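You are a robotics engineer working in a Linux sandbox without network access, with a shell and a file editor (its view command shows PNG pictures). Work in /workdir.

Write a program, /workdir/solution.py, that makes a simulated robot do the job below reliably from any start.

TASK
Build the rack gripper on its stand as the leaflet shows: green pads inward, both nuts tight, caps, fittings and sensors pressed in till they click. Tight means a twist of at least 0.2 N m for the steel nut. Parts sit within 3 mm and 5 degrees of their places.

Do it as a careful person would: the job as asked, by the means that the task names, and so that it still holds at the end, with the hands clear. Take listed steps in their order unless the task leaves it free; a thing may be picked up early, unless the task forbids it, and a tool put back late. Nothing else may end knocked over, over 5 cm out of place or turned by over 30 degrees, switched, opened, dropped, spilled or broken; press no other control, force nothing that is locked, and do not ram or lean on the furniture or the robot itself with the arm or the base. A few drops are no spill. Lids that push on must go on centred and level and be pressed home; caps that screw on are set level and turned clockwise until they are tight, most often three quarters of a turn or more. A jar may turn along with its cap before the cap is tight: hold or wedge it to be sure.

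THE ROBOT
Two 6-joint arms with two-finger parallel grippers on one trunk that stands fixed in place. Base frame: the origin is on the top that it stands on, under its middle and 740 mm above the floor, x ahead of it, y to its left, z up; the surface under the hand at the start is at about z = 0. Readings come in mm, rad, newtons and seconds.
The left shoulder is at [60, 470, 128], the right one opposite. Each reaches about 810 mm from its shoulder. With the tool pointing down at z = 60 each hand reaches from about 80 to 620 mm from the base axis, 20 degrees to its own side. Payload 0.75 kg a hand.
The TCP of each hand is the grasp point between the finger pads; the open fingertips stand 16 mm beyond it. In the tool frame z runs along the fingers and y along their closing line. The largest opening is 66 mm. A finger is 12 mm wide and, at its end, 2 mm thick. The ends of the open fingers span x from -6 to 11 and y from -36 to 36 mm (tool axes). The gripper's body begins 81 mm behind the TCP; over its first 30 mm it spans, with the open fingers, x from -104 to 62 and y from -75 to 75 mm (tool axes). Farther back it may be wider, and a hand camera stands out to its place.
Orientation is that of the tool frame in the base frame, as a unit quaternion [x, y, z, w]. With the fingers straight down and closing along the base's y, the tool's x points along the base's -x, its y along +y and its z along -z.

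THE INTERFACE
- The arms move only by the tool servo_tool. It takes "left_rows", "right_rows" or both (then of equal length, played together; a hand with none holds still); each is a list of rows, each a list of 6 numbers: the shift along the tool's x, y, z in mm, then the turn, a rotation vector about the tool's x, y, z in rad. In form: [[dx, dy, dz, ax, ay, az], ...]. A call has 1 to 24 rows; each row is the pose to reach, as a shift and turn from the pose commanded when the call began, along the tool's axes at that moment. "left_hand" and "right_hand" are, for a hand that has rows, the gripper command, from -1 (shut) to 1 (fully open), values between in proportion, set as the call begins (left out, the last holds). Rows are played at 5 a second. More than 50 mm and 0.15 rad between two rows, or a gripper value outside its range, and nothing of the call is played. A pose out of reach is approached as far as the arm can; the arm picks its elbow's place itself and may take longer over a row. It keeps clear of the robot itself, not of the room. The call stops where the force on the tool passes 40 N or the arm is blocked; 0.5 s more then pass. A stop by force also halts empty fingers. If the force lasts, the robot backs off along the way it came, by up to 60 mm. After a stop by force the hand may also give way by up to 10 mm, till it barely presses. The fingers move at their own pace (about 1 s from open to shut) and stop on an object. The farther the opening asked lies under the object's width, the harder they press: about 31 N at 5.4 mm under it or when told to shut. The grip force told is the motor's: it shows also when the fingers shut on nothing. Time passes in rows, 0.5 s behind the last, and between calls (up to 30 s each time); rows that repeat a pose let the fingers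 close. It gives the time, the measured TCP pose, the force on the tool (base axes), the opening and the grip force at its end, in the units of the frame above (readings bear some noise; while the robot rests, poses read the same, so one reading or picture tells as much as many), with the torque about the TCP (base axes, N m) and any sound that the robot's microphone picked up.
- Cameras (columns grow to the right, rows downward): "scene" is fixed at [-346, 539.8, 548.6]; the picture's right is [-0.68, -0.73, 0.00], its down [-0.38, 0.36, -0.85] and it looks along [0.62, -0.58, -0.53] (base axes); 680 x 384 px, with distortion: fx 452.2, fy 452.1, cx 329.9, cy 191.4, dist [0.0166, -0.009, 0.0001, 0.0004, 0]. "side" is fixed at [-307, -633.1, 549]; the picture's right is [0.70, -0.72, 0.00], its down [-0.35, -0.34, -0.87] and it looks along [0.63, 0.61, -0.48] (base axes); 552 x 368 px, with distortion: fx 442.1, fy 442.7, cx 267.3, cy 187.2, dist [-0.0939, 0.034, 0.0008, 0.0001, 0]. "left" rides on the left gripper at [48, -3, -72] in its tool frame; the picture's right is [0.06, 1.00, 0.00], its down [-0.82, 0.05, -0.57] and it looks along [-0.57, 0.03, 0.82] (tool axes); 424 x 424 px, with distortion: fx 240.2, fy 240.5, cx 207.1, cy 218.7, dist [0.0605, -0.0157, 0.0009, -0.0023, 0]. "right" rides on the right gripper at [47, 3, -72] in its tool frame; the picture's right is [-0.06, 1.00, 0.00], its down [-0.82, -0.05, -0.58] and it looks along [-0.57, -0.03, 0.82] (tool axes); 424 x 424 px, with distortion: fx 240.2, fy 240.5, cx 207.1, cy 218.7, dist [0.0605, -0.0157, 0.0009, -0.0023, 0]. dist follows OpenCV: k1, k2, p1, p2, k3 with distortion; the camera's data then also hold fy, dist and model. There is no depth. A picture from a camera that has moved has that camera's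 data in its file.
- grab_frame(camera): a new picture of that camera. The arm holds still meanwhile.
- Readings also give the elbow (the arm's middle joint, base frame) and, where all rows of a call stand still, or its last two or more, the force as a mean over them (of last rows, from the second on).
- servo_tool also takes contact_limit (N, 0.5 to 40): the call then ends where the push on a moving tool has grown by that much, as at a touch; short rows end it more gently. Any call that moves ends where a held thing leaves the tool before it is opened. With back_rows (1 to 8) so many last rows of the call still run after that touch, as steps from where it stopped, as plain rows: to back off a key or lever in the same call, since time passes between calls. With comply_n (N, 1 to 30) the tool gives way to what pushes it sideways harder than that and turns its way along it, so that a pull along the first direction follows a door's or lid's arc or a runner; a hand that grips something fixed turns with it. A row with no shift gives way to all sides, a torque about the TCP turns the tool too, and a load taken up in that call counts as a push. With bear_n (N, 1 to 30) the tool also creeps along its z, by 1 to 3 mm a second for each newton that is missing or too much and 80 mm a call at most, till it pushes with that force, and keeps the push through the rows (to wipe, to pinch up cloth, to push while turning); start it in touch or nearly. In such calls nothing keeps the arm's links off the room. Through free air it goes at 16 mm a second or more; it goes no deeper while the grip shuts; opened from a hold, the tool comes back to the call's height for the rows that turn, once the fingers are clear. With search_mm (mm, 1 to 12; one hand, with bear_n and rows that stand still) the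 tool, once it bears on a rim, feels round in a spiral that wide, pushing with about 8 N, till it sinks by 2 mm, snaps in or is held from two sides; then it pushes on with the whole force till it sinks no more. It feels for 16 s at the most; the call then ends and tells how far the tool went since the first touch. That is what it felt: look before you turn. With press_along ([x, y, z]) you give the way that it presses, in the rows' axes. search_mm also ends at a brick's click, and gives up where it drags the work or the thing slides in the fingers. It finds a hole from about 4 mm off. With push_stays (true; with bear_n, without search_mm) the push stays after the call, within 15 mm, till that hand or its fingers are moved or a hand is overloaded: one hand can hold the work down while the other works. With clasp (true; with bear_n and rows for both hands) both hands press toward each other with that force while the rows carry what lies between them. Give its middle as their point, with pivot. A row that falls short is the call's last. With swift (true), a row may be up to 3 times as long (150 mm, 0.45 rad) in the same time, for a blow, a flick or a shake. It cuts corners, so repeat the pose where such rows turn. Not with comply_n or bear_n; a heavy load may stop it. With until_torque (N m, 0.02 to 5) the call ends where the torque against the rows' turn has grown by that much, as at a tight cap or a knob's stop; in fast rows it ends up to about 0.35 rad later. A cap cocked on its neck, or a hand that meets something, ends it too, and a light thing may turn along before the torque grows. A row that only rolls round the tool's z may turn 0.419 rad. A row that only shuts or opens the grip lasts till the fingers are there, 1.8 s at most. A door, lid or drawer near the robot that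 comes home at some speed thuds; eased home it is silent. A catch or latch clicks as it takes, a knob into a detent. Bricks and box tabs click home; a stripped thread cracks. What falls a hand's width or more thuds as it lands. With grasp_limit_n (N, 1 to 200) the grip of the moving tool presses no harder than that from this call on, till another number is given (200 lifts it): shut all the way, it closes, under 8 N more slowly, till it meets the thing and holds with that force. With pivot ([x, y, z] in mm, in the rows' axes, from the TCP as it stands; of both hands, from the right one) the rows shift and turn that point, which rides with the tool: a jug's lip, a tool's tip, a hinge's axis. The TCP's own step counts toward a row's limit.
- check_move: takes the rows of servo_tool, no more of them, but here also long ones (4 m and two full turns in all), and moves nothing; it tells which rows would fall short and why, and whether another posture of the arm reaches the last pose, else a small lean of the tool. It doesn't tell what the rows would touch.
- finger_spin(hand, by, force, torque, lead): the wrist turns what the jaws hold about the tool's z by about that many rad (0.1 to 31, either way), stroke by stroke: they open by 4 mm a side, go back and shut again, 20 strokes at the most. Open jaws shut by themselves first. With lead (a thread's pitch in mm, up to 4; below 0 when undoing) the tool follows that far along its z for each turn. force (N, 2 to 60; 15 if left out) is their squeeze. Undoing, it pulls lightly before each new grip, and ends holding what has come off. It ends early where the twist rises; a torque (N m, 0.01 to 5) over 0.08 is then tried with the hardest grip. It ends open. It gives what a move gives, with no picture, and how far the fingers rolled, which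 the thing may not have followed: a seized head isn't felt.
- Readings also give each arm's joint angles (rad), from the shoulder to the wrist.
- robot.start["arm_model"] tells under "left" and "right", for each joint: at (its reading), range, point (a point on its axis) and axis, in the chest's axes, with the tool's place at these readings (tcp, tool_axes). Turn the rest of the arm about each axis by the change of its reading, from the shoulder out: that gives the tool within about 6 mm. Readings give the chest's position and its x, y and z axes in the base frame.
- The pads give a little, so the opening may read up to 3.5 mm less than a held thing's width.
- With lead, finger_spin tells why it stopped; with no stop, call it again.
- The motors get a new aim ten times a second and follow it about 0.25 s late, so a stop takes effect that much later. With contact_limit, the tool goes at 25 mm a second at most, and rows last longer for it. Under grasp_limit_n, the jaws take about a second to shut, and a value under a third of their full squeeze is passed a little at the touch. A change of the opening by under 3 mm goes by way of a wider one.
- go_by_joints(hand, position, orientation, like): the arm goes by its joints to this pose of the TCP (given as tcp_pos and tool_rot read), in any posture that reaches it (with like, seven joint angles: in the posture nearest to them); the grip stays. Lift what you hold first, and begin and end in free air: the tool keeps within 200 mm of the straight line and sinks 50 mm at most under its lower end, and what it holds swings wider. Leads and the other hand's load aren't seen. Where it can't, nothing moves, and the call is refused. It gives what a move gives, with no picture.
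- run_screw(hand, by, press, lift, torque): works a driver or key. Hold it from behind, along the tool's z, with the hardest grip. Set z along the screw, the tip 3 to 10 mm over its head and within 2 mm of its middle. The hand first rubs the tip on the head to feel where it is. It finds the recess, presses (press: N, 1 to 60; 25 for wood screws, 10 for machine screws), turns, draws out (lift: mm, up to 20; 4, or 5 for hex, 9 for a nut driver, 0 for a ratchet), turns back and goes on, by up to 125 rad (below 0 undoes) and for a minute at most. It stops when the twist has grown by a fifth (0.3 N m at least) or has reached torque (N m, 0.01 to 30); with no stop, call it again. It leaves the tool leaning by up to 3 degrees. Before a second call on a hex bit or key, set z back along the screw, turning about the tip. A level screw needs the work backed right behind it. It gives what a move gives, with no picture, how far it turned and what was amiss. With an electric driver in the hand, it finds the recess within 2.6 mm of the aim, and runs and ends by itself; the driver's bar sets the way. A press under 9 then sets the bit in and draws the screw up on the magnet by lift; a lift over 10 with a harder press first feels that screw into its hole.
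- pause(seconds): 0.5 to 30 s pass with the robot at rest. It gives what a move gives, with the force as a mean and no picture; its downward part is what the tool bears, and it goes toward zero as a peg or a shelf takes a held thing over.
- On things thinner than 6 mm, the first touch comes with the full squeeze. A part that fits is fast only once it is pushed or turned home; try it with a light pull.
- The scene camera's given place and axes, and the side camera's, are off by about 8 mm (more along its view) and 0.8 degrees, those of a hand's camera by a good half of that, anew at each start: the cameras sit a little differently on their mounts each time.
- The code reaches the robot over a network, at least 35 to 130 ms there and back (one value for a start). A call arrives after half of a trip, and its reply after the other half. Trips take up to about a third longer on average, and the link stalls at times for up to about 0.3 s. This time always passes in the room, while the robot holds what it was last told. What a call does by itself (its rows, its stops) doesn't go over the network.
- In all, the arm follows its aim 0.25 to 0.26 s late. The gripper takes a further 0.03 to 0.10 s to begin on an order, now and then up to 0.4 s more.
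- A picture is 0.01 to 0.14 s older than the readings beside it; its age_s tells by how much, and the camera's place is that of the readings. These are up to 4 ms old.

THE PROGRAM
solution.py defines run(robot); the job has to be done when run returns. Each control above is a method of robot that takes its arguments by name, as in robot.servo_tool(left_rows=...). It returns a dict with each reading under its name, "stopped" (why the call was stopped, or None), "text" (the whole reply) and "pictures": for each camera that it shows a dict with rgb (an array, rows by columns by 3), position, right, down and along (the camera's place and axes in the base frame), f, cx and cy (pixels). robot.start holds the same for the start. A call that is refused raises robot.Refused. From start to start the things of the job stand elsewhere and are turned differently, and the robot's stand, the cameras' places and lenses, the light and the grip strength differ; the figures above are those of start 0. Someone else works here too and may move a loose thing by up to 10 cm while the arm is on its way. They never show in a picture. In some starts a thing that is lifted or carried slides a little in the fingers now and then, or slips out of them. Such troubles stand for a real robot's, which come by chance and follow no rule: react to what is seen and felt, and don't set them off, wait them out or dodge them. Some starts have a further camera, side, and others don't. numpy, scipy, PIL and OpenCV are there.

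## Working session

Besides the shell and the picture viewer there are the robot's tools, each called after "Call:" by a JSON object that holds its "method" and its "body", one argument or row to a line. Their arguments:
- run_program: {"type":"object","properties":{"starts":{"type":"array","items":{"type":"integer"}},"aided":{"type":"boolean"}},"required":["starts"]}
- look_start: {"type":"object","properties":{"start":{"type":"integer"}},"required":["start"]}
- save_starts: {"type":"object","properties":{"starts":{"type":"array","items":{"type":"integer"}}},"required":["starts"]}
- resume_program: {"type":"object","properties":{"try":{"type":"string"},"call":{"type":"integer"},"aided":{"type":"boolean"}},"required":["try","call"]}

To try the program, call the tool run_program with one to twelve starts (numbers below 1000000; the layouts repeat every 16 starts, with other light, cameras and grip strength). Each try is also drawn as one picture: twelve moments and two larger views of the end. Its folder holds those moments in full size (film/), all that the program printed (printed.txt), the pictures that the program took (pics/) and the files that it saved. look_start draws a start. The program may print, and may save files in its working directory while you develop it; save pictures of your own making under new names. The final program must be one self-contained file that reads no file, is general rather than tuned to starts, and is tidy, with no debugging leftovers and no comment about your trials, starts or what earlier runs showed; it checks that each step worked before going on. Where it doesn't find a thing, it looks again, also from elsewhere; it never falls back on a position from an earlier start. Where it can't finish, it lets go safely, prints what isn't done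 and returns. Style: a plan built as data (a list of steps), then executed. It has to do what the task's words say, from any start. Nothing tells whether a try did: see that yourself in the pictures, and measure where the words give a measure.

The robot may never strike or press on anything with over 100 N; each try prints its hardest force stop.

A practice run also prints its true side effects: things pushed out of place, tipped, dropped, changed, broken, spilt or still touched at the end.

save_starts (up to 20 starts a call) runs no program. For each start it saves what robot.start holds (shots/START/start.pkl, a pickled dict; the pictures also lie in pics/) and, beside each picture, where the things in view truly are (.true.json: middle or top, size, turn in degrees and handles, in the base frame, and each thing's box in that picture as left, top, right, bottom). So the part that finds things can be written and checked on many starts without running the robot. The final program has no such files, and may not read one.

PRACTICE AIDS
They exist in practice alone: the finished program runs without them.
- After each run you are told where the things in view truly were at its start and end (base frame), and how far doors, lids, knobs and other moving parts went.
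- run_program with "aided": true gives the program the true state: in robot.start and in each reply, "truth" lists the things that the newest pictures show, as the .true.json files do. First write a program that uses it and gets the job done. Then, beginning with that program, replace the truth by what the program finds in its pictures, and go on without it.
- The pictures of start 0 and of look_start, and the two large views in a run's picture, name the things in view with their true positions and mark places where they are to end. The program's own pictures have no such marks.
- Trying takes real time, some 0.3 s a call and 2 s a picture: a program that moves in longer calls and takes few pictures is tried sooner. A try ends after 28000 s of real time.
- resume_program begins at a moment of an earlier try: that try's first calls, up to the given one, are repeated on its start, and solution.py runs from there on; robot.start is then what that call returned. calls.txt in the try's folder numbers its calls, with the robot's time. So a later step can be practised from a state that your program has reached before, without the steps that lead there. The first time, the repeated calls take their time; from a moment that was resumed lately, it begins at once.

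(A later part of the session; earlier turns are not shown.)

```bash
cd /workdir/dev; cat bench.py seek.py
```

```text
# ---------------------------------------------------------------- the bench

def about_pads(held, covariance):
    """A covariance given at the finger pads, as that of a part held in this frame."""
    moves = adjoint(inverse(held) @ pose(PAD))
    return moves @ covariance @ moves.T


def on_table(frame, covariance):
    """A covariance given along the table's axes, as that of a part that rests in this frame."""
    moves = adjoint(pose(rotation=frame[:3, :3].T))
    return moves @ covariance @ moves.T


class Bench:
    """What is known of the table: the arms, the stand, the parts and whatever is in the way."""

    def __init__(self, robot):
        self.robot, self.sounds = robot, []
        self.arms = [Arm(robot, side, self.sounds) for side in ("left", "right")]
        self.tracker = Tracker(self.arms)
        self.finger_views = {arm: 0 for arm in self.arms}
        self.loose, self.lost, self.built, self.done = [], [], {}, []
        self.clutter = Hull(np.zeros((1, 1, 1), bool), (0, 0, 0), (1, 1, 1))
        self.trunk = [(MAST_FOOT, pose()), (MAST, pose((5, 0, 110), about("y", -19.8)))]
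        self.trunk += [(ARM_FOOT, upright(*arm.shoulder[:2])) for arm in self.arms]
        self.fixtures = list(self.trunk)

    def resting(self):
        return [thing for thing in self.loose + list(self.built.values()) if thing.carrier is None]

    def bodies(self, without=None):
        return self.fixtures + [(thing.kind.shape, thing.frame) for thing in self.resting() if thing is not without]

    def set_stand(self, frame):
        self.built["stand"] = Thing(STAND)
        self.tracker.put(self.built["stand"], frame, spread((40, 40, 0.2), (0.05, 0.05, 6)))
        self.fixtures += [(LEAFLET, frame @ upright(0, -175, 0, -90) @ pose(rotation=about("y", 30))), (HOLDER, frame @ upright(-205, -55))]

    def add(self, kind, frame):
        """Starts to track a loose part that was found near a frame."""
        self.loose.append(Thing(kind))
        self.tracker.put(self.loose[-1], frame, on_table(frame, spread((5, 5, 0.2), (0.05, 0.05, 5))))
        return self.loose[-1]

    def lose(self, part, place):
        """Notes that a part has to be looked for around a place."""
        self.loose.remove(part)
        self.lost.append((part.kind, place))

    def take_back(self, name):
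        """Counts a part as not mounted, and the steps on it as not done."""
        del self.built[name]
        self.done = [step for step in self.done if step.name != name]

    def shoot(self, arm):
        shot = Shot(arm, arm.picture())
        self.tracker.moved(arm)
        if arm.load is None and self.finger_views[arm] < 4:
            self.finger_views[arm] += self.tracker.learn_mount(shot)
        return shot

    def screens(self, shot, thing):
        """The bodies that may hide a thing in a picture, with their frames in the camera."""
        back, held = inverse(shot.camera), shot.arm.load
        place = thing.frame if thing.carrier is None else shot.arm.tool(shot.joints) @ thing.frame
        near = [(other.kind.shape, back @ other.frame, -0.3) for other in self.resting()
                if other is not thing and norm(other.frame[:2, 3] - place[:2, 3]) < 170]
        return near + ([(held.kind.shape, inverse(shot.arm.mount) @ held.frame, 1.0)] if held not in (None, thing) else [])

    def find(self, shot, thing, slack=0.0):
        seen, _, covariance = self.tracker.expect(shot, thing)
        return shot.locate(thing.kind.shape, seen, covariance + slack, self.screens(shot, thing), thing.kind.coarse)

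    def sight(self, shot, thing, least=0.42, slack=None):
        """Matches a thing where it is expected, or within some slack of that, and learns from it if it is there."""
        match = self.find(shot, thing)
        if slack is not None and match.score < 0.7:
            wider = self.find(shot, thing, slack)
            if wider.score > max(match.score + 0.1, least):
                self.tracker.loosen(thing, slack)
                match = wider
        if match.score < least or match.count < 25:
            return False
        self.tracker.learn(shot, thing, match)
        return True

    def sight_guides(self, shot, more=None):
        """Matches the large bodies of the work, which tell where the hand is."""
        guides = [self.built[name] for name in ("stand", "housing") if name in self.built]
        return sum(self.sight(shot, thing) for thing in guides + [more] * (more not in guides + [None]))

    def sight_load(self, shot):
        """Matches the part in the hand, which may have slid or swivelled in the fingers."""
        arm, part = shot.arm, shot.arm.load
        self.tracker.loosen(part, about_pads(part.frame, spread((0.1, 0.05, 0.15), (0.05, 0.15, 0.05))))
        score = self.find(shot, part).score
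        if score < 0.4:
            swivels = [pose(PAD, about("y", angle)) @ pose(-PAD) @ part.frame for angle in range(-84, 85, 12)]
            match = max((shot.locate(part.kind.shape, inverse(arm.mount) @ held, about_pads(held, spread((3, 0.4, 3), (0.5, 5, 0.5))),
                                     (), part.kind.coarse) for held in swivels), key=lambda match: match.score * match.count ** 0.5)
            say('   swivel', score, match.score, match.count, difference(pose(PAD), arm.mount @ match.frame @ inverse(part.frame) @ pose(PAD)) * (1, 1, 1, 57, 57, 57))
            if match.score > max(score + 0.15, 0.42):
                held = arm.mount @ match.frame
                self.tracker.put(part, held, about_pads(held, spread((1, 0.3, 1), (0.5, 3, 0.5))), carrier=arm)
        slack = spread((1.5, 0.3, 4), (1, 4, 1)) if part.kind.repeats else spread((0.5, 0.1, 4), 0.5)
        return self.sight(shot, part, 0.24, about_pads(part.frame, slack))

    def routes(self, arm, goal):
        """Ways up, across and down to a tool frame, as legs: the lowest that keep clear of everything, then the others."""
        start, goal, bodies = arm.tool(), arm.drawn_in(goal), self.bodies() + [(self.clutter, pose())]
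        points, tight = hand_skin(arm.opening)[::2], []
        if arm.load:
            points = np.r_[points, carry(arm.load.frame, arm.load.kind.coarse.points)]
        for lift in (0, 25, 50, 80, 120, 160, 200):
            for detour in (False, True):
                level = max(start[2, 3], goal[2, 3]) + lift
                corners = [arm.solve(arm.drawn_in(raised(frame, level - frame[2, 3]))) for frame in (start, goal)]
                if detour:
                    middle = arm.tool(np.mean(corners, 0))
                    middle[:2, 3] += 0.4 * ((250, 0.6 * arm.shoulder[1]) - middle[:2, 3])
                    corners.insert(1, arm.solve(arm.drawn_in(raised(middle, level - middle[2, 3]))))
                path = np.concatenate([np.linspace(a, b, int(np.abs(a - b).max() / 0.05) + 2) for a, b in zip(corners, corners[1:])])
                cloud = np.concatenate([carry(arm.tool(q), points) for q in path])
                room = min(clearance(cloud, bodies, 35), cloud[:, 2].min() - 60)
                legs = [(arm.line(start, arm.tool(corners[0])), 30), (corners[1:], 30 if arm.load else 46),
                        (arm.line(arm.tool(corners[-1]), goal), 30)]
                if room > 28:
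                    yield legs
                else:
                    tight.append((-room, legs))
        yield from (legs for _, legs in sorted(tight, key=first))

    def route(self, arm, goal, beyond=()):
        """The first route that the robot allows, with some joint angles beyond its end, or None."""
        arm.anchor()
        return next((legs for legs in islice(self.routes(arm, goal), 4)
                     if arm.allows([q for corners, _ in legs for q in corners] + list(beyond))), None)

    def permits(self, arm, goal, target):
        self.make_way(arm)
        return self.route(arm, goal, arm.line(goal, target)) is not None

    def room_to_open(self, arm, part):
        """The widest opening with which the hand can let go of a part and rise."""
        for spare in (30, 22, 14):
            fingers = carry(arm.tool(), np.concatenate(both_fingers(FINGER_SKIN, arm.grip.opening(spare))))
            if clearance(swept(fingers + (0, 0, 2), 40), self.bodies(part), 4) > 3.5:
                return arm.grip.opening(spare)
        return arm.grip.opening(8)

    def make_way(self, arm=None):
        """Parks all arms but this one."""
        for other in self.arms:
            if other is not arm and not other.parked:
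                self.park(other)

    def travel(self, arm, goal, opening=None):
        self.make_way(arm)
        self.move(arm, goal, opening)

    def move(self, arm, goal, opening=None):
        legs = self.route(arm, goal) or next(self.routes(arm, goal))
        arm.parked = False
        if not arm.follow(legs, opening):
            raise Trouble(f"the {arm.side} arm was stopped on its way")

    def park(self, arm):
        outward = np.sign(arm.shoulder[1])
        self.move(arm, pose((250, 400 * outward, 270), tool_down(-20 * outward)))
        arm.parked = True


# ---------------------------------------------------------------- seeking parts by their colours

CELL = 2.0
TABLE_AREA = (-170, 770, -590, 530)
TABLE_TINT = np.array([-0.11, 0.09])
COLOURS = {STAND: "plain", HOUSING: "grey", PLATE: "orange", COVER: "black", SENSOR: "yellow", PINION: "yellow",
           CAP: "red", FITTING: "blue", JAW: "plain", NUT: "grey", FINGER: "grey"}
PAINTED_FROM = {SENSOR: 33, FITTING: 21}


def ramp(value, start, end):
    return np.clip((value - start) / (end - start), 0, 1)


class Glance:
    """Which pixels of a picture show the table and which the colours of the parts."""

    def __init__(self, shot):
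        self.arm, self.joints, self.focus, self.centre, self.free = shot.arm, shot.joints, shot.focus, shot.centre, shot.free
        logs = np.log(np.maximum(shot.rgb, 0) + 6)
        tints = np.dstack([logs[..., 0] - logs[..., 1], logs[..., 2] - logs[..., 1], logs.mean(2)])
        bluest = tints[shot.free & (np.abs(tints[..., :2] - TABLE_TINT).max(2) < 0.3) & (tints[..., 2] > 3.7)]
        blueness = bluest[:, 1] - bluest[:, 0]
        table = np.median(bluest[blueness > np.percentile(blueness, 90) - 0.09], 0) if len(bluest) else np.zeros(3)
        red, blue, bright = np.moveaxis(tints - table, 2, 0)
        neutral = ramp(red - blue, 0.06, 0.12) * ramp(red - blue, 0.5, 0.35)
        other = np.maximum(ramp(np.hypot(red, blue), 0.05, 0.09), ramp(bright, -0.7, -0.95))
        self.colours = {name: np.uint8(255 * share) for name, share in {
            "table": 1 - other,
            "other": other,
            "plain": neutral,
            "grey": neutral * ramp(bright, -1.05, -0.8),
            "black": ramp(bright, -0.55, -0.8) * ramp(np.abs(red - blue), 0.6, 0.45),
            "orange": ramp(red, 0.4, 0.55) * ramp(blue, -0.35, -0.55),
            "red": ramp(red, 0.4, 0.7) * ramp(blue + 0.3 * red, -0.15, 0),
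            "yellow": ramp(blue, -0.25, -0.45) * ramp(red, 0.65, 0.5) * ramp(red, -0.05, 0.05),
            "blue": ramp(blue - red, 0.15, 0.4)}.items()}

    @property
    def camera(self):
        return self.arm.tool(self.joints) @ self.arm.mount


class Map:
    """The colours that some pictures show on level planes over the table."""

    def __init__(self, glances):
        self.glances, self.corner, self.layers = glances, np.array(TABLE_AREA[::2], float), {}
        self.size = (int((TABLE_AREA[1] - TABLE_AREA[0]) / CELL), int((TABLE_AREA[3] - TABLE_AREA[2]) / CELL))
        self.x, self.y = np.meshgrid(*(np.float32(low + CELL * np.arange(count)) for low, count in zip(self.corner, self.size)))

    def layer(self, colour, height):
        """The share of the pictures that show a colour at a height, the near and steep ones counting most."""
        if (colour, height) not in self.layers:
            total, weights = np.zeros((2,) + self.x.shape, np.float32)
            for glance in self.glances:
                camera = np.float32(glance.camera)
                plane = inverse(camera) @ pose((*self.corner, height)) @ np.diag([CELL, CELL, 1, 1])
                lens = np.array([[glance.focus[0], 0, glance.centre[0]], [0, glance.focus[1], glance.centre[1]], [0, 0, 1]])
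                share, free = (cv2.warpPerspective(picture, lens @ plane[:3, [0, 1, 3]], self.size, flags=cv2.INTER_LINEAR | cv2.WARP_INVERSE_MAP)
                               for picture in (glance.colours[colour], np.uint8(glance.free)))
                dx, dy, dz = self.x - camera[0, 3], self.y - camera[1, 3], height - camera[2, 3]
                ahead = dx * camera[0, 2] + dy * camera[1, 2] + dz * camera[2, 2] > 0
                weight = free * ahead * (300 * dz / (dx ** 2 + dy ** 2 + dz ** 2 + 100 ** 2)) ** 2
                total, weights = total + weight * share / 255, weights + weight
            self.layers[colour, height] = total / (weights + 0.02)
        return self.layers[colour, height]

    def vacant(self, bodies, margin):
        """The cells that lie clear of these bodies."""
        taken = np.zeros(self.x.shape, np.uint8)
        for shape, frame in bodies:
            for corners in shape.corners():
                cv2.fillConvexPoly(taken, cv2.convexHull(np.int32(np.round((carry(frame, corners)[:, :2] - self.corner) / CELL))), 1)
        return cv2.distanceTransform(1 - taken, cv2.DIST_L2, 3) > margin / CELL

    def around(self, place, radius):
        return np.hypot(self.x - place[0], self.y - place[1]) < radius

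    def likeness(self, look, cells, yaw, floor):
        """How well a look suits the pictures over these cells, turned by a yaw, on the table or on a flat part."""
        result, lift = 1.0, round(floor.height) if floor else 0
        for patches in look.groups:
            score = 0
            for colour, height, points, weight in patches:
                layer = self.layer(colour, height + lift)
                if floor and colour == "table":
                    layer = layer + self.layer(COLOURS[floor], height + lift)
                steps = np.round(points @ about("z", yaw)[:2, :2].T / CELL).astype(int) @ (1, self.size[0])
                score = score + weight * layer.take(cells[:, None] + steps, mode="clip").mean(1)
            result = result * np.minimum(score, 1)
        return result

    def seek(self, look, wanted, floor=None, least=0.25):
        """The frames at which a part with some look may rest in the wanted cells, each with its score, the best first."""
        kind, (colour, height, *_), lift = look.kind, look.groups[0][0], round(floor.height) if floor else 0
        wanted = wanted & (cv2.blur(self.layer(colour, height + lift), (look.reach, look.reach)) > 12 / look.reach ** 2)
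        if not floor:
            wanted &= cv2.blur(self.layer("table", height), (int(1.5 * kind.shape.high[1]) + 15,) * 2) > 0.15
        if look.repeats:
            wanted[1::2] = wanted[:, 1::2] = False
        cells, yaws = np.flatnonzero(wanted), np.arange(0, 360 / look.repeats, 6) if look.repeats else [0]
        scores = np.array([self.likeness(look, cells, yaw, floor) for yaw in yaws])
        best, places, found = scores.max(0), np.c_[self.x.take(cells), self.y.take(cells)], []
        while len(found) < 4 and best.max(initial=0) > least:
            at = best.argmax()
            frame = upright(*places[at], lift, yaws[scores[:, at].argmax()]) @ look.rest
            found.append((float(best[at]), frame))
            best[at] = best[kind.shape.gap(carry(inverse(frame), np.c_[places, np.full(len(places), lift + 2)])) < 12] = 0
        return found

    def clutter(self, bodies):
        """Whatever else stands on the table beyond the robot's own place: the room through which no picture shows the table."""
        filled, levels = self.vacant(bodies, 22) & (self.x > 150), []
        for height in range(0, 150, 10):
            filled = filled & (self.layer("other", height) > 0.8)
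            filled = cv2.morphologyEx(np.uint8(filled), cv2.MORPH_OPEN, np.ones((5, 5), np.uint8)) > 0
            levels.append(filled[::3, ::3].T)
            del self.layers["other", height]
        return Hull(np.dstack(levels), (*self.corner, 0), (3 * CELL, 3 * CELL, 10))


def thinned(points, count):
    return points[np.random.default_rng(0).permutation(len(points))[:count]]


def disc(x, y, radius):
    points = np.mgrid[-radius:radius + 1, -radius:radius + 1].reshape(2, -1).T
    return thinned(points[np.linalg.norm(points, axis=1) <= radius], 50) + (x, y)


class Upright:
    """How a part shows on level planes: groups of patches that all have to be seen, its top faces and the table around."""

    def __init__(self, kind):
        anchor = kind.grips[0].pinch * (1, 1, 0) if kind.grips else np.zeros(3)
        self.kind, self.rest, self.repeats, self.reach, shape = kind, pose(-anchor), kind.repeats, 9, kind.shape
        points = np.mgrid[shape.low[0] - 14:shape.high[0] + 14, shape.low[1] - 14:shape.high[1] + 14].reshape(2, -1).T
        levels = np.unique(np.r_[shape.boxes[:, 5], shape.rods[:, 4]])
        gaps = np.array([shape.gap(np.c_[points, np.full(len(points), level - 0.01)]) for level in levels])
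        tops, away, points = np.max((gaps == 0) * levels[:, None], 0), gaps.min(0), points - anchor[:2]
        levels = [level for level in levels if (tops == level).sum() > 0.12 * (tops > 0).sum()] if kind.repeats else levels[-1:]
        self.groups = [[(COLOURS[kind], round(level), thinned(points[tops == level], 80), 1 / len(levels)) for level in levels],
                       [("table", round(levels[0]), thinned(points[(away > 3) & (away < 11)], 120), 1.1)]]
        if kind is HOUSING:
            self.groups.append([("yellow", 13, disc(70 * k, 42, 12), 2.5) for k in BOTH])


class Fallen:
    """How a part shows in another rest: its colour where it is painted, no table within it, and the table around."""

    def __init__(self, kind, rest):
        self.kind, self.rest, self.repeats, self.reach = kind, rest, int(tilt_of(rest) < 170), 21
        own = np.random.default_rng(0).uniform(kind.shape.low, kind.shape.high, (12000, 3))
        own = own[kind.shape.holds(own)]
        body, painted = carry(rest, own), own[:, 2] > PAINTED_FROM.get(kind, 0)
        points = np.mgrid[-75:75:2, -45:45:2].reshape(2, -1).T
        away = np.linalg.norm(points[:, None] - body[None, :500, :2], axis=2).min(1)
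        height = round(body[:, 2].mean())
        self.groups = [[(COLOURS[kind], round(body[painted, 2].mean()), body[painted, :2][:80], 1.15)],
                       [("other", height, body[:80, :2], 1.05)],
                       [("table", height, thinned(points[(away > 5) & (away < 13)], 120), 1.1)]]


LOOKS = {kind: [Upright(kind)] + [Fallen(kind, rest) for rest in kind.rests[1:]] for kind in COLOURS}
```

```bash
cd /workdir/dev; cat survey.py grasp.py plan.py
```

```text
# ---------------------------------------------------------------- surveying the table

KIT = {HOUSING: 1, PLATE: 1, COVER: 1, SENSOR: 2, PINION: 1, CAP: 2, FITTING: 2, JAW: 2, NUT: 2, FINGER: 2}
LOOKOUT_HEIGHT = 280
LOOKOUTS = {"left": ((240, 80, -10, 0), (400, 150, -20, 10), (370, 260, -35, 0), (390, 440, -5, 0), (250, 400, -20, 0),
                     (300, 290, -175, -10), (230, 225, -105, 0), (110, 160, -135, 0), (90, 270, -85, 0), (170, 70, -60, 0)),
            "right": ((210, -70, 70, 0), (390, -150, 30, 10), (460, -260, 10, 15), (505, -430, 5, 15), (385, -525, -10, 0),
                      (425, -370, -75, 0), (360, -330, 25, 0), (370, -250, 185, -10), (225, -230, -5, 0), (260, -450, 5, 0),
                      (220, -320, 180, -10), (110, -280, 75, 0), (110, -160, 135, 0))}
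FAR_TURNS = (-100, -35, 35, 100)
NEAR_TURNS = (0, 90, -90, 45, -45, 135, -135, 180)


def lookouts(arm):
    return [pose((x, y, LOOKOUT_HEIGHT), tool_down(yaw, lean)) for x, y, yaw, lean in LOOKOUTS[arm.side]]


def look_from(bench, arm, frame):
    """Takes a picture from a tool frame and calibrates the arm by the work if that shows."""
    bench.travel(arm, frame, FULL_OPENING)
    shot = bench.shoot(arm)
    bench.sight_guides(shot)
    return shot


def look_at(bench, arm, point, distance, turns, lean=0):
    """Yields pictures of a point from those sides that the arm has room for, given as turns off its own direction."""
    ahead = np.degrees(np.arctan2(*(point[:2] - arm.shoulder[:2])[::-1]))
    for off in turns:
        frame = arm.drawn_in(pose(point, tool_down(ahead + off, lean)) @ pose((0.1 * distance, 0, -distance)))
        room = clearance(carry(frame, hand_skin(FULL_OPENING)), bench.bodies() + [(bench.clutter, pose())], 25)
        if room == 25 and arm.reaches(frame, 0.3) and bench.permits(arm, frame, frame):
            yield look_from(bench, arm, frame)


def arms_near(bench, point):
    return sorted(bench.arms, key=lambda arm: abs(norm(point[:2] - arm.shoulder[:2]) - 330) + 100 * arm.parked)


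def look_closely(bench, point):
    """Yields close pictures of a point, with the hand that is best placed first."""
    return chain.from_iterable(look_at(bench, arm, point, 110, NEAR_TURNS, 20) for arm in arms_near(bench, point))


def look_around(bench):
    """Maps the whole table with both hands, each calibrated by the stand first."""
    stand, glances = bench.built["stand"].frame[:3, 3], []
    for arm in bench.arms:
        outward = np.sign(arm.shoulder[1])
        shots = chain(look_at(bench, arm, stand, 260, (50 * outward, -70 * outward)), look_at(bench, arm, stand, 200, (-130, 0, 130)),
                      (look_from(bench, arm, frame) for frame in lookouts(arm)))
        glances += [Glance(shot) for shot in shots]
    bench.glances = glances
    return Map(glances)


def find_stand(bench, _):
    """Looks around for something in the stand's colour and size, and then right at it for the stand's edges."""
    for arm in bench.arms:
        for frame in lookouts(arm):
            for _, guess in Map([Glance(look_from(bench, arm, frame))]).seek(LOOKS[STAND][0], True, least=0.5)[:2]:
                for shot in look_at(bench, arm, guess[:3, 3], LOOKOUT_HEIGHT, (0, 30 * np.sign(arm.shoulder[1]))):
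                    for score, place in Map([Glance(shot)]).seek(LOOKS[STAND][0], True, least=0.75)[:1]:
                        match = shot.locate(STAND.shape, inverse(shot.camera) @ place, spread(12, 3))
                        place = shot.camera @ match.frame
                        say('stand', score, match.score, match.count, place[:3, 3], yaw_of(place))
                        if match.score > 0.5 and match.count > 300:
                            bench.set_stand(upright(*place[:2, 3], 0, 90 + wrap(yaw_of(place) - 90, 180)))
                            bench.sight_guides(shot)
                            return
    raise Trouble("the stand was not found")


def candidates(bench, chart, looks, wanted=True, least=0.4):
    """Where a part may rest that is not known yet, on the table or on a flat part, each with its score, the best first."""
    floors = [(None, chart.vacant(bench.bodies(), 4))]
    floors += [(flat.kind, ~chart.vacant([(flat.kind.shape, flat.frame)], 1))
               for flat in bench.loose if flat.kind in (PLATE, COVER) and not looks[0].kind.repeats]
    return sorted((found for look in looks for floor, cells in floors for found in chart.seek(look, cells & wanted, floor, least)),
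                  key=first, reverse=True)


def survey(bench, _):
    """Finds the loose parts, and whatever else stands on the table."""
    chart = look_around(bench)
    for kind, count in KIT.items():
        for score, frame in candidates(bench, chart, LOOKS[kind][:1])[:count]:
            say('found', kind.name, round(score, 2), frame[:3, 3], yaw_of(frame))
            bench.add(kind, frame)
    bench.clutter = chart.clutter(bench.bodies())


def middle_of(kind, frame):
    return carry(frame, (kind.shape.low + kind.shape.high) / 2)


def identify(bench, kind, guess, glances=()):
    """Looks closely at what may be a part and tracks it in the rest whose edges fit best; tells whether any did."""
    middle = middle_of(kind, guess)
    shots = list(islice(look_closely(bench, middle), 3))
    chart, probe, trials = Map([*glances, *map(Glance, shots)]), Thing(kind), []
    frames = [frame for look in LOOKS[kind] for _, frame in candidates(bench, chart, [look], chart.around(middle, 45), 0.15)[:1]]
    frames += [pose(middle_of(kind, frame), about("z", 180)) @ pose(-middle_of(kind, frame)) @ frame for frame in frames if 45 < tilt_of(frame) < 135]
    for frame in [guess] + frames:
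        bench.tracker.put(probe, frame, on_table(frame, spread((4, 4, 0.2), (0.05, 0.05, 7))))
        matches = [match for shot in shots for match in [bench.find(shot, probe)] if match.count > 25]
        say('   trial', frame[:3, 3], tilt_of(frame), yaw_of(frame), [(round(m.score, 2), m.count) for m in matches])
        if matches and np.median([match.score for match in matches]) > 0.42:
            trials.append((sum((match.score - 0.3) * match.count for match in matches), frame))
    if trials:
        part = bench.add(kind, max(trials, key=first)[1])
        for shot in shots:
            bench.sight(shot, part)
        say('identified', kind.name, part.frame[:3, 3], tilt_of(part.frame), yaw_of(part.frame))
    return bool(trials)


def search(bench, kind, place=None):
    """Looks for a part around a place, or else all over the table; tells whether it was found."""
    if place is None:
        chart, wanted = look_around(bench), True
    else:
        below = place * (1, 1, 0)
        shots = chain.from_iterable(look_at(bench, arm, below, 270, FAR_TURNS) for arm in arms_near(bench, below))
        chart = Map([Glance(shot) for shot in islice(shots, 4)])
        wanted = chart.around(place, 190)
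    tried = []
    for score, frame in candidates(bench, chart, LOOKS[kind], wanted, 0.3):
        if len(tried) < 4 and all(norm(middle_of(kind, frame)[:2] - other) > 40 for other in tried):
            say('again', kind.name, round(score, 2), frame[:3, 3], tilt_of(frame), yaw_of(frame))
            if identify(bench, kind, frame, chart.glances):
                return True
            tried.append(middle_of(kind, frame)[:2])
    return False


# ---------------------------------------------------------------- choosing a grasp

MOUNTING_LEANS = {NUT: (0,), CAP: (0, 20, -20, 25, -25), SENSOR: (0, 10, -10, 20, -20, 30, -30)}
USUAL_LEANS = (0, 10, -10, 20, -20)
ANY_LEANS = (*range(-140, 141, 10), -135, -45, 45, 135)
RELAY_COST = {SENSOR: 7, FITTING: 4, FINGER: 3}


@cache
def finger_skins(*openings):
    return np.concatenate([side for opening in openings for side in both_fingers(FINGER_SKIN, opening)])


def grasp_frame(kind, grip, yaw, lean):
    """The tool's frame in that of a part; a leaning tool grips higher, so that its tips come no lower."""
    rise = 5 * (np.cos(np.radians(lean)) - 1) + 7 * abs(np.sin(np.radians(lean)))
    pad = PAD * (0, 1, 1) if kind is NUT else PAD
    return pose(grip.pinch + (0, 0, rise), tool_down(grip.yaw + yaw, lean)) @ pose(-pad)


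@cache
def grasps(kind, mounting):
    """The grips and tool frames with which a part can be mounted, or only be carried."""
    grips = kind.grips[:1] if mounting else kind.grips
    leans = MOUNTING_LEANS.get(kind, USUAL_LEANS) if mounting else ANY_LEANS
    yaws = (0, 180) if kind.repeats == 1 and not (mounting and kind is FINGER) else (0,)
    return [(grip, frame) for grip in grips for yaw in yaws for lean in leans for frame in [grasp_frame(kind, grip, yaw, lean)]
            if kind.shape.gap(carry(frame, PALM_SKIN)).min() > 7 and kind.shape.gap(carry(frame, finger_skins(grip.width + 3))).min() > 0.4]


def turned(frame, kind):
    """The frames that look the same as this one for a kind of part."""
    return [frame @ upright(0, 0, 0, yaw) for yaw in np.arange(0, 360, 360 / (kind.repeats or 24))]


def tips_height(tool):
    return carry(tool, [(-2, 0, 16.3), (10, 0, 16.3)])[:, 2].min()


def strain(arm, tool, rise):
    """A cost of the arm's posture at a tool frame and so many mm above it; infinite if it cannot work there."""
    if tool[2, 2] > -0.42 or abs(tool[2, 1]) > 0.15 or not (arm.reaches(tool) and arm.reaches(raised(tool, rise))):
        return np.inf
    q, lean = arm.solve(raised(tool, rise)), 180 - tilt_of(tool)
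    return (lean / 17) ** 2 + 12 * max(0.95 - q[2], 0) + 4 * max(abs(q[5]) - 2.5, 0) + 4 * max(0.6 - q[4], 0)


class Transfer:
    """A way to carry a part: the arm, its grip, its tool in the part's frame, and the frames of the part at both ends."""

    def __init__(self, cost, arm, part, grip, grasp, turn_at_start, end):
        self.cost, self.arm, self.part, self.grip, self.grasp = cost, arm, part, grip, grasp
        self.turn_at_start, self.end = turn_at_start, end

    def over_part(self, height):
        return raised(self.part.frame @ self.turn_at_start @ self.grasp, height)

    def lookout(self):
        return self.over_part(40) @ pose((0, 0, -40))


class Handling:
    """Works out how a part can be handled among everything else."""

    def __init__(self, bench, part):
        self.bench, self.part, self.kind, self.bodies = bench, part, part.kind, bench.bodies(part)

    def crowding(self, arm, tool, rise, grip, spare):
        """A cost of what is near the hand, open or shut, at a tool frame and above it; infinite if it has no room."""
        fingers = finger_skins(grip.width - 1, grip.opening(spare))
        tips, cloud = carry(tool, fingers[fingers[:, 2] > 0]), carry(tool, np.r_[fingers[fingers[:, 2] <= 0], PALM_SKIN])
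        if tips[:, 2].min() < -2.5 or cloud[:, 2].min() < 5 or clearance(cloud, self.bodies, 2) < 2:
            return np.inf
        low, cloud = cloud[:, 2].min(), swept(cloud, rise + 35)
        at_tips, at_hand = clearance(swept(tips, rise), self.bodies, 8), clearance(cloud, self.bodies, min(low, 16))
        if at_tips < 0.8 or at_hand < 2:
            return np.inf
        eye, pad = carry(raised(tool, 10), arm.mount[:3, 3]), carry(tool, [PAD, PAD / 3])
        hidden = any(shape.hides(carry(inverse(frame), pad), carry(inverse(frame), eye), 4).any()
                     for shape, frame in self.bodies if shape is FINGER.shape)
        shunned = clearance(cloud, self.bench.trunk + [(self.bench.clutter, pose())], 22)
        return 4 * hidden + 2 / at_tips + 12 / at_hand + 0.3 * (22 - shunned)

    def cheapest(self, arm, options, rise, grip, spare):
        """The cost and the best of some options, each a cost of its own, a tool frame and a frame of the part."""
        best = (np.inf, None, None)
        for cost, tool, frame in sorted(((cost + strain(arm, tool, rise), tool, frame) for cost, tool, frame in options), key=first):
            if cost + 1 >= best[0] - 1e-6:
                break
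            best = min(best, (cost + self.crowding(arm, tool, rise, grip, spare), tool, frame), key=first)
        return best

    def ends(self, frames):
        return [(cost, same) for cost, frame in frames for same in turned(frame, self.kind)]

    def transfers(self, ends, rise, mounting, origin=None):
        """The ways to carry the part to one of these frames, each given with a cost; the best way comes first."""
        origin, ways = self.part.frame if origin is None else origin, []
        starts, ends = turned(origin, self.kind), self.ends(ends)
        for arm in self.bench.arms:
            for grip, grasp in grasps(self.kind, mounting):
                lifts = [max(1 - tips_height(start @ grasp), 0) for start in starts]
                options = [(0, raised(start @ grasp, lift), start) for start, lift in zip(starts, lifts) if lift < 3.5]
                cost, tool, start = self.cheapest(arm, options, 15, grip, 16)
                if cost < np.inf:
                    held = inverse(start) @ tool
                    more, _, end = self.cheapest(arm, [(more, end @ held, end) for more, end in ends], rise, grip, 8)
                    ways.append(Transfer(cost + more + 0.2 * arm.parked, arm, self.part, grip, held, inverse(origin) @ start, end))
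        return sorted((way for way in ways if way.cost < np.inf), key=lambda way: way.cost)

    def spots(self, rest, count=6):
        """Frames on the table between the arms at which the part has room in a rest, the best first."""
        bodies = self.bodies + [(self.bench.clutter, pose())]
        size = np.linalg.norm(carry(rest, self.kind.shape.points)[:, :2], axis=1).max()
        spots = [(x, y) for x in range(110, 480, 20) for y in range(-200, 201, 20)]
        rooms = [clearance(np.array([[x, y, z] for z in (5, 30, 60, 90)]), bodies, size + 55) - size for x, y in spots]
        merits = [room - 0.3 * max(max(np.hypot(*(spot - arm.shoulder[:2])) for arm in self.bench.arms) - 530, 0)
                  for spot, room in zip(spots, rooms)]
        chosen = []
        for index in np.argsort(merits)[::-1]:
            if rooms[index] > 14 and len(chosen) < count and all(norm(np.subtract(spots[index], spot)) > 45 for spot in chosen):
                chosen.append(spots[index])
        repeats = self.kind.repeats if tilt_of(rest) < 1 or tilt_of(rest) > 179 else 1
        return [(0, upright(x, y, 0, yaw) @ rest) for x, y in chosen for yaw in (range(0, 360 // repeats, 45) if repeats else (0,))]

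    def stops(self, spots, ends, rise, mounting):
        """Those of some spots from which the part can be carried on to one of these ends, each with the cost of that."""
        stops = [(way.cost + RELAY_COST.get(self.kind, 2), spot) for _, spot in spots for way in self.transfers(ends, rise, mounting, spot)[:1]]
        return sorted(stops, key=first)[:12]

    def relays(self, ends, rise):
        """The ways to stand the part on a spot from which it can be mounted, or else to lay it ready for being stood up."""
        stops = self.stops(self.spots(pose()), ends, rise, True)
        ways, tilt = self.transfers(stops, 15, False), tilt_of(self.part.frame)
        if tilt > 45:
            lying = self.kind.rests[1] if tilt > 150 else self.kind.on_table(self.part.frame[:3, :3])
            if not any(way.cost < stops[0][0] + 24 for way in ways):
                ways += self.transfers(self.stops(self.spots(lying, 3), stops[:3], 15, False), 15, False)
        return ways


def first_permitted(bench, ways):
    """The best of some ways that the robot's own body does not bar."""
    for way in sorted(ways, key=lambda way: way.cost)[:30]:
        if bench.permits(way.arm, way.lookout(), way.over_part(0)):
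            return way
    return None


# ---------------------------------------------------------------- the plan

TROUBLES_PER_STEP = 6


class Step:
    """An action on a part whose seat is given from a base and which starts to enter that seat so many mm above it."""

    def __init__(self, action, name=None, kind=None, base=None, seat=None, entry=0.0):
        self.action, self.name, self.kind, self.base, self.seat, self.entry = action, name, kind, base, seat, entry

    def __str__(self):
        return self.action.__name__.replace("_", " ") + (f": {self.name}" if self.name else "")


def both(actions, kind, base, seat, entry=0.0):
    return [Step(action, f"{end} {kind.name}", kind, base.format(end), seat(k), entry)
            for end, k in (("left", -1), ("right", 1)) for action in actions]


def jaw_seat(k):
    return upright(23.5 * k, 0, 8, 90 - 90 * k)


PLAN = [Step(find_stand),
        Step(survey),
        Step(mount, "wrist plate", PLATE, "stand", upright(0, 0, 34), 46),
        Step(mount, "housing", HOUSING, "stand", upright(0, 0, 44, 180), 36),
        Step(mount, "pinion", PINION, "housing", upright(0, 0, 8), 8),
        *both([mount], JAW, "housing", jaw_seat, 10),
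        *both([centre], JAW, "housing", jaw_seat),
        Step(mount, "cover", COVER, "stand", upright(0, 0, 62), 18),
        *both([start_on_its_stud, tighten], NUT, "stand", lambda k: upright(-28 * k, 0, 70), 10),
        *both([mount], FINGER, "{} jaw", lambda k: FINGER_SEAT, 19.5),
        *both([plug_in, press_home], CAP, "{} finger", lambda k: CAP_SEAT, 9.5),
        *both([centre], JAW, "housing", jaw_seat),
        *both([plug_in, press_home], FITTING, "housing", lambda k: upright(70 * k, -42, 4), 8.5),
        *both([plug_in, press_home], SENSOR, "housing", lambda k: upright(70 * k, 42, 2), 11)]


def empty_hands(bench):
    """Sets down whatever a hand still holds, and notes where a part has left it."""
    for arm in bench.arms:
        if arm.load and arm.holds_load():
            put_back(bench, arm)
        elif arm.load:
            part, arm.load = arm.load, None
            bench.lose(part, carry(arm.tool(), PAD))


def restore_order(bench, step):
    """After a trouble: empties the hands, looks for lost parts and sees that a finger still stands ready for its cap."""
    empty_hands(bench)
    while bench.lost:
        search(bench, *bench.lost.pop())
    if step.kind is CAP and step.name not in bench.built:
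        review(bench, step.base)


def withdraw(bench):
    """Leaves the work with empty hands, as far as the arms can."""
    for action in [empty_hands] * 2 + [Bench.make_way] * 2:
        try:
            action(bench)
        except (Trouble, bench.robot.Refused) as trouble:
            print(f"While withdrawing: {trouble}")


def run(robot):
    robot = Counted(robot)
    bench = restore(robot, RESUME) if RESUME else Bench(robot)
    troubles, in_order = Counter(), True
    while pending := [step for step in PLAN[:UPTO] if step not in bench.done]:
        step = pending[0]
        say('#####', step)
        try:
            if in_order:
                step.action(bench, step)
                bench.done.append(step)
                truth(bench, step); checkpoint(bench, str(step)); bench.glances = None
            else:
                restore_order(bench, step)
            in_order = True
        except (Trouble, robot.Refused) as trouble:
            print(f"{step}: {trouble}")
            say('TROUBLE', trouble); truth(bench, step, True); checkpoint(bench, 'trouble')
            troubles[step] += 1
            in_order = False
            if troubles[step] == TROUBLES_PER_STEP:
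                break
    withdraw(bench)
    print("Not done: " + ", ".join(map(str, pending)) if pending else "The gripper is built.")
```

```bash
cd /workdir/dev; cat work.py
```

```text
# ---------------------------------------------------------------- picking and placing

LYING = spread((1.0, 1.0, 0.2), (0.05, 0.05, 1.0))
SEATED = spread((0.5, 0.5, 0.3), (0.3, 0.3, 0.6))
ANYHOW = spread((2, 2, 3), 3)
RIGID = spread(0.2, 0.3)


def downward(arm):
    return (-arm.tool()[2, :3]).tolist()


def missing(bench, part):
    """Notes that a part is not where it was, and gives the trouble to raise."""
    bench.lose(part, middle_of(part.kind, part.frame))
    return Trouble(f"the {part.kind.name} is not where it was")


def hover(bench, way, witness, doubt):
    """Brings the open hand over a part; tells whether it sees a witness of its place: the part itself, or one fixed on it."""
    bench.travel(way.arm, way.lookout(), way.grip.opening(16))
    shot = bench.shoot(way.arm)
    bench.sight_guides(shot)
    bench.tracker.loosen(witness, doubt)
    if not bench.sight(shot, witness, 0.35):
        return False
    for other in bench.loose:
        if other is not way.part and norm(other.frame[:2, 3] - way.part.frame[:2, 3]) < 90:
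            bench.sight(shot, other, 0.5)
    return True


def take_hold(bench, way, witness):
    """Comes down on a part and shuts the fingers on it; gives its frame in the tool's, or None if it was not there."""
    arm, part = way.arm, way.part
    rim = min(carry(part.frame, part.kind.shape.points)[:, 2].max() - carry(way.over_part(0), PAD)[2], 16) + 10
    for height in (rim + 10, rim + 3):
        arm.step(way.over_part(height))
    if not bench.sight(bench.shoot(arm), witness, 0.35):
        return None
    for height in (rim - 2, rim / 2, 2, 0):
        arm.step(way.over_part(height))
    say('pick miss', arm.settle(way.over_part(0), within=(1.5, 1.3, 1.5), tries=3))
    if not bench.sight(bench.shoot(arm), witness, 0.25):
        return None
    held, arm.grip = inverse(arm.tool()) @ part.frame @ way.turn_at_start, way.grip
    arm.shut()
    if arm.holds_load():
        return held
    arm.release(way.grip.opening(16))
    return None


def pick(bench, way):
    """Picks up a loose part and measures how it sits in the fingers, which have centred it between them."""
    arm, part = way.arm, way.part
    held = take_hold(bench, way, part) if hover(bench, way, part, on_table(part.frame, LYING)) else None
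    if held is None:
        raise missing(bench, part)
    slip = difference(pose(PAD), held @ way.grasp @ pose(PAD))
    held = nudge(pose(PAD), slip * (1, 0, 1, 0, 1, 0)) @ pose(-PAD) @ inverse(way.grasp)
    bench.tracker.put(part, held, about_pads(held, spread((0.6, 0.3, 0.8), (0.6, 1.0, 0.6))), carrier=arm)
    arm.load = part
    arm.step(raised(arm.tool(), 30))
    bench.sight_load(bench.shoot(arm))


class Placing:
    """Brings the part in a hand onto a seat that is given from a base, or onto the table."""

    def __init__(self, bench, arm, base, seat):
        self.bench, self.arm, self.part, self.base, self.seat = bench, arm, arm.load, base, seat
        up, pinch = seat[2, :3], arm.grip.pinch
        self.foot = pinch - (pinch @ up - (self.part.kind.shape.points @ up).min()) * up

    def goal(self, height):
        return raised(self.base.frame @ self.seat if self.base else self.seat, height) @ inverse(self.part.frame)

    def point(self):
        return carry(self.part.frame, self.foot)

    def height(self):
        return (carry(self.arm.tool(), self.point()) - carry(self.goal(0), self.point()))[2]

    def step(self, height):
        self.arm.step(self.goal(height), self.point())

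    def look(self):
        """Measures the part in the hand and its seat anew; tells whether the part was seen."""
        shot = self.bench.shoot(self.arm)
        seen = self.bench.sight_load(shot)
        if self.base and self.base.kind in (JAW, FINGER):
            self.bench.tracker.loosen(self.base, spread((1, 0.3, 0.1), (0.1, 0.3, 0.3)))
        self.bench.sight_guides(shot, self.base)
        return seen

    def check_hold(self, planned):
        """Makes sure that the hand still has room at the seat if the part has slid from its planned frame in the fingers."""
        slide = difference(planned @ pose(self.arm.grip.pinch), self.part.frame @ pose(self.arm.grip.pinch))
        if norm(slide[:3]) > 4 or np.degrees(norm(slide[3:])) > 4:
            say('   SLID', slide * (1, 1, 1, 57, 57, 57))
            if Handling(self.bench, self.part).cheapest(self.arm, [(0, self.goal(0), None)], 15, self.arm.grip, 8)[0] == np.inf:
                raise Trouble(f"the {self.part.kind.name} has slid too far in the fingers")

    def align(self, height, planned):
        """Comes down to a height over the seat in steps, which keeps the joints sliding one way, and looks in between."""
        self.check_hold(planned)
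        self.bench.travel(self.arm, self.goal(height + 32))
        for attempt in range(4):
            for heights in ((18, 12), (8, 5, 2.5, 0)):
                if not (self.look() or self.look()):
                    raise Trouble(f"the {self.part.kind.name} is not seen in the fingers")
                self.check_hold(planned)
                for above in heights:
                    self.step(height + above)
            miss = self.arm.miss(self.goal(height), self.point())
            say('align miss', miss)
            if (miss < (1.0 + 0.3 * attempt, 4.0, 1.5)).all():
                break
            self.step(height + 28)

    def push(self, force, rows=3, **options):
        self.arm.play([self.arm.aim] * rows, bear_n=force, press_along=downward(self.arm), **options)
        say('push at', round(self.height(), 1), self.arm.miss(self.goal(0), self.point()))

    def lower(self, floor, stride=3.0, patience=2):
        """Comes down in short steps until the part has stopped so many times in a row, or nearly to a floor."""
        stalls = 0
        while stalls < patience and self.height() > floor + 1:
            before = self.height()
            self.step(max(before - stride, floor))
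            stalls = stalls + 1 if before - self.height() < 0.8 else 0
        say('lowered to', round(self.height(), 1), self.arm.miss(self.goal(0), self.point()))

    def astray(self):
        across, _, turned_off = self.arm.miss(self.goal(0), self.point())
        return across > 4.5 or turned_off > 4.5

    def insert(self, planned, entry, depth, force, floor=-1.5):
        """Lowers the part and feels for the way in until it is less than some mm over its seat."""
        for _ in range(4):
            self.align(entry + 2, planned)
            self.lower(floor)
            for _ in range(3):
                if self.height() < depth or self.astray():
                    break
                self.push(force, search_mm=3)
            if self.height() < depth and not self.astray():
                return
            self.arm.rise(entry + 15 - self.height())
        raise Trouble(f"the {self.part.kind.name} did not go in")

    def let_go(self, doubt, height=0.0):
        arm, part = self.arm, self.part
        opening, arm.load = self.bench.room_to_open(arm, part), None
        self.bench.tracker.put(part, raised(self.seat, height), doubt, base=self.base)
        arm.release(opening)
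        arm.rise(max(part.kind.height + 15, 50))


def set_down(bench, arm, frame):
    """Sets the part in a hand on the table, eases the arm before the fingers open, and sees that the part stays."""
    placing, part = Placing(bench, arm, None, frame), arm.load
    bench.travel(arm, placing.goal(35))
    placing.look()
    for height in (20, 12, 7):
        placing.step(height)
    placing.lower(3)
    placing.lower(-3.5, 2.0, 1)
    arm.play([arm.relaxed()] * 3)
    arm.load = None
    arm.release(arm.grip.opening(5))
    placing.let_go(on_table(frame, spread((2, 2, 0.2), (0.05, 0.05, 2))))
    seen = bench.sight(bench.shoot(arm), part)
    say('   set down', seen); truth(bench, part, True)
    if not seen:
        raise missing(bench, part)


def carry_to_spot(bench, way):
    """Carries a part to a spot on the table; one that was turned over on the way is identified anew."""
    part, turned_over = way.part, abs(tilt_of(way.part.frame) - tilt_of(way.end)) > 45
    pick(bench, way)
    Placing(bench, way.arm, None, way.end).check_hold(inverse(way.grasp))
    set_down(bench, way.arm, way.end)
    if turned_over and not part.kind.repeats:
        bench.loose.remove(part)
        identify(bench, part.kind, part.frame)


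def put_aside(bench, part):
    handling = Handling(bench, part)
    way = first_permitted(bench, handling.transfers(handling.spots(part.kind.on_table(part.frame[:3, :3]), 4), 15, False))
    if way is None:
        raise Trouble(f"no way was found to move the {part.kind.name} aside")
    carry_to_spot(bench, way)


def put_back(bench, arm):
    """Sets the part in a hand on the table in whichever rest the hand can reach, upright if it can."""
    handling, part = Handling(bench, arm.load), arm.load
    options = [(cost + 20 * (index > 0), end @ inverse(part.frame), end) for index, rest in enumerate(part.kind.rests)
               for cost, end in handling.ends(handling.spots(rest))]
    end = handling.cheapest(arm, options, 15, arm.grip, 8)[2]
    if end is None:
        spot = handling.spots(pose())[0][1]
        end = pose(spot[:3, 3]) @ part.kind.on_table(tool_down(-70 * np.sign(arm.shoulder[1])) @ part.frame[:3, :3])
    set_down(bench, arm, end)


def neighbours(bench, part, within):
    """The smaller loose parts that stand on a part or this near to it, the nearest first."""
    gaps = {other: clearance(carry(other.frame, other.kind.shape.points), [(part.kind.shape, part.frame)], within)
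            for other in bench.loose if other is not part and other.kind.grips[0].width <= part.kind.grips[0].width}
    return sorted((other for other, gap in gaps.items() if gap < within), key=gaps.get)


def fetch(bench, step):
    """Picks up a part for a step, by way of a spot between the arms if need be; what is in its way is put aside first."""
    base, rise = bench.built[step.base], step.entry + 8
    for _ in range(7):
        if not any(part.kind is step.kind for part in bench.loose) and not search(bench, step.kind):
            raise Trouble(f"no {step.kind.name} was found")
        parts, ends = [part for part in bench.loose if part.kind is step.kind], [(0, base.frame @ step.seat)]
        direct = [way for part in parts if tilt_of(part.frame) < 45 for way in Handling(bench, part).transfers(ends, rise, True)]
        way = (first_permitted(bench, [way for way in direct if way.cost < 7])
               or first_permitted(bench, direct + [way for part in parts for way in Handling(bench, part).relays(ends, rise)]))
        in_the_way = neighbours(bench, way.part, 5) if way else neighbours(bench, parts[0], 60)
        if way: say('way', way in direct, way.arm.side, way.cost, 'lean', tilt_of(way.grasp @ pose(rotation=DOWN)), 'yaw', yaw_of(way.end @ way.grasp @ pose(rotation=DOWN)), way.part.frame[:3, 3], way.end[:3, 3], [o.kind.name for o in in_the_way])
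        if in_the_way:
            put_aside(bench, in_the_way[0])
        elif way in direct:
            seat = inverse(base.frame) @ way.end
            pick(bench, way)
            return Placing(bench, way.arm, base, seat), inverse(way.grasp)
        elif way:
            carry_to_spot(bench, way)
        else:
            break
    raise Trouble(f"no way was found to carry the {step.kind.name}")


# ---------------------------------------------------------------- the actions

ROLL_RANGE = 2.85
FINGER_SEAT = upright(45, 0, 21.5)
CAP_SEAT = upright(-8.5, 0, 10)


def on_its_seat(bench, part, shots):
    """Tells whether one of some pictures shows a mounted part within a few mm and degrees of where it should be."""
    for shot in shots:
        match = max((bench.find(shot, part, slack) for slack in (0.0, ANYHOW)), key=lambda match: match.score)
        off = np.abs(difference(bench.tracker.expect(shot, part)[0], match.frame)) * (1, 1, 1, 1, 1, part.kind.repeats > 0)
        say('   CHECK', round(match.score, 2), match.count, off * (1, 1, 1, 57, 57, 57))
        if match.count > 25 and match.score > 0.36 and (off < (5, 3.5, 4, 0.14, 0.14, 0.14)).all():
            bench.sight(shot, part)
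            return True
    return False


def review(bench, name, shots=()):
    """Makes sure that a mounted part sits on its seat; if it does not, it counts as lost."""
    part = bench.built[name]
    middle = middle_of(part.kind, part.frame)
    if not on_its_seat(bench, part, chain(shots, islice(look_closely(bench, middle), 3))):
        bench.take_back(name)
        bench.lost.append((part.kind, middle))
        raise Trouble(f"the {name} is not on its seat")


def finish(bench, step, placing, doubt=SEATED, height=0.0):
    bench.loose.remove(placing.part)
    bench.built[step.name] = placing.part
    placing.let_go(doubt, height)
    shot = bench.shoot(placing.arm)
    bench.sight_guides(shot)
    review(bench, step.name, [shot])


def mount(bench, step):
    placing, planned = fetch(bench, step)
    placing.insert(planned, step.entry, 3.2 if step.kind is COVER else 4.5, 8 if step.kind is FINGER else 12)
    finish(bench, step, placing)


def best_hold(bench, name):
    """The best way to take hold of a mounted part where it is, rather with the arm that is already there."""
    part = bench.built[name]
    ways = Handling(bench, part).transfers([(0, part.frame)], 15, True)
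    if not ways:
        raise Trouble(f"no way was found to take hold of the {name}")
    return min(ways, key=lambda way: way.cost + 2 * way.arm.parked)


def centre(bench, step):
    """Slides a jaw along its runner to its place, if it is not there."""
    jaw, base = bench.built[step.name], bench.built[step.base]
    finger, cap = (step.name.replace("jaw", name) for name in ("finger", "cap"))
    witness = finger if finger in bench.built else step.name

    def take_along():
        if finger in bench.built:
            bench.tracker.put(bench.built[finger], FINGER_SEAT, RIGID, base=jaw)
            bench.tracker.put(bench.built[cap], CAP_SEAT, RIGID, base=bench.built[finger])

    for _ in range(5):
        way = best_hold(bench, step.name)
        if not hover(bench, way, bench.built[witness], spread((2.5, 0.3, 0.1), (0.1, 0.1, 0.5))):
            review(bench, witness)
        seen = bench.built[witness].frame @ (inverse(FINGER_SEAT) if witness == finger else pose())
        arm, off = way.arm, carry(inverse(base.frame @ step.seat), seen[:3, 3])[0]
        say('jaw off', off, way.arm.side, way.cost); truth(bench, step)
        bench.tracker.put(jaw, step.seat @ pose((off, 0, 0)), SEATED, base=base)
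        take_along()
        if abs(off) < 1.4:
            return
        bench.travel(arm, way.lookout(), way.grip.opening(16))
        held = take_hold(bench, way, bench.built[witness])
        if held is None:
            continue
        for _ in range(5):
            seat = base.frame @ step.seat
            off = carry(inverse(seat), (arm.tool() @ held)[:3, 3])[0]
            say('  off', off)
            if abs(off) < 0.7:
                break
            arm.step(pose(-off * seat[:3, 0]) @ arm.tool())
        bench.tracker.put(jaw, step.seat @ pose((off, 0, 0)), SEATED, base=base)
        take_along()
        arm.release(bench.room_to_open(arm, jaw))
        arm.rise(80)
    raise Trouble(f"the {step.name} did not slide to its place")


def start_on_its_stud(bench, step):
    placing, planned = fetch(bench, step)
    placing.insert(planned, step.entry, 7.7, 6, 6.0)
    finish(bench, step, placing, spread((0.5, 0.5, 2), 0.5), 6.0)


def tighten(bench, step):
    """Turns a nut stroke by stroke until it resists, then slowly up to its torque."""
    nut, base, way, axis = bench.built[step.name], bench.built[step.base], best_hold(bench, step.name), PAD * (0, 0, 1)
    arm, resists = way.arm, False

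    def goal(height):
        return pose(carry(base.frame @ step.seat, (0, 0, height)), tool_down(yaw_of(arm.tool() @ pose(rotation=DOWN)))) @ pose(-axis)

    bench.travel(arm, way.over_part(50))
    for _ in range(16):
        arm.roll(-ROLL_RANGE, opening=way.grip.opening(11))
        shot = bench.shoot(arm)
        bench.sight(shot, base)
        bench.tracker.loosen(nut, spread((0.1, 0.1, 1.5), 0.1))
        bench.sight(shot, nut)
        gap = carry(inverse(base.frame @ step.seat), nut.frame[:3, 3])[2]
        say('nut gap', gap)
        for height in (30, 22, 16, 12):
            arm.step(goal(max(gap, 0) + height), axis)
        say(arm.settle(goal(max(gap, 0) + 11), axis, (1.5, 2.0, 2.0), 3))
        arm.shut()
        if resists:
            stopped = not arm.roll(arm.aim[5] + 1.0, 0.045, until_torque=0.3)
        else:
            stopped = not arm.roll(ROLL_RANGE, until_torque=0.15)
        say('   M', arm.torque, 'q5', arm.joints[5], 'axis', carry(arm.tool(), axis))
        arm.release(way.grip.opening(7))
        arm.rise(30)
        if stopped and resists and gap < 2:
            return
        resists = stopped
    raise Trouble(f"the {step.name} did not get tight")


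def clicked(bench):
    return bench.sounds[-1:] not in ([], ["pop"])


def plug_in(bench, step):
    """Feels a part into its socket lightly, and pushes it in once it is there."""
    placing, planned = fetch(bench, step)
    bench.sounds.clear()
    placing.insert(planned, step.entry, 3.5, 8)
    if not clicked(bench):
        placing.push(25, rows=10)
    finish(bench, step, placing)


def press_home(bench, step):
    """Presses on a part with the shut fingertips, unless it has clicked and stayed in."""
    part = bench.built[step.name]
    for force in (20, 24, 28):
        if clicked(bench):
            return
        way = best_hold(bench, step.name)
        if not hover(bench, way, part, RIGID):
            review(bench, step.name)
        arm, rotation = way.arm, way.over_part(0)[:3, :3]
        tip = np.array([3.5 - 3 * np.clip(6 * rotation[2, 0], -1, 1), 0, 16])
        arm.shut()
        for height in (25, 16, 10, 6, 4):
            arm.step(pose(carry(part.frame, (0, 0, part.kind.height + height)), rotation) @ pose(-tip), tip)
        arm.play([arm.aim] * 12, bear_n=force, press_along=downward(arm))
        arm.rise(50)
    if not clicked(bench):
        raise Trouble(f"the {step.name} did not click")
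```

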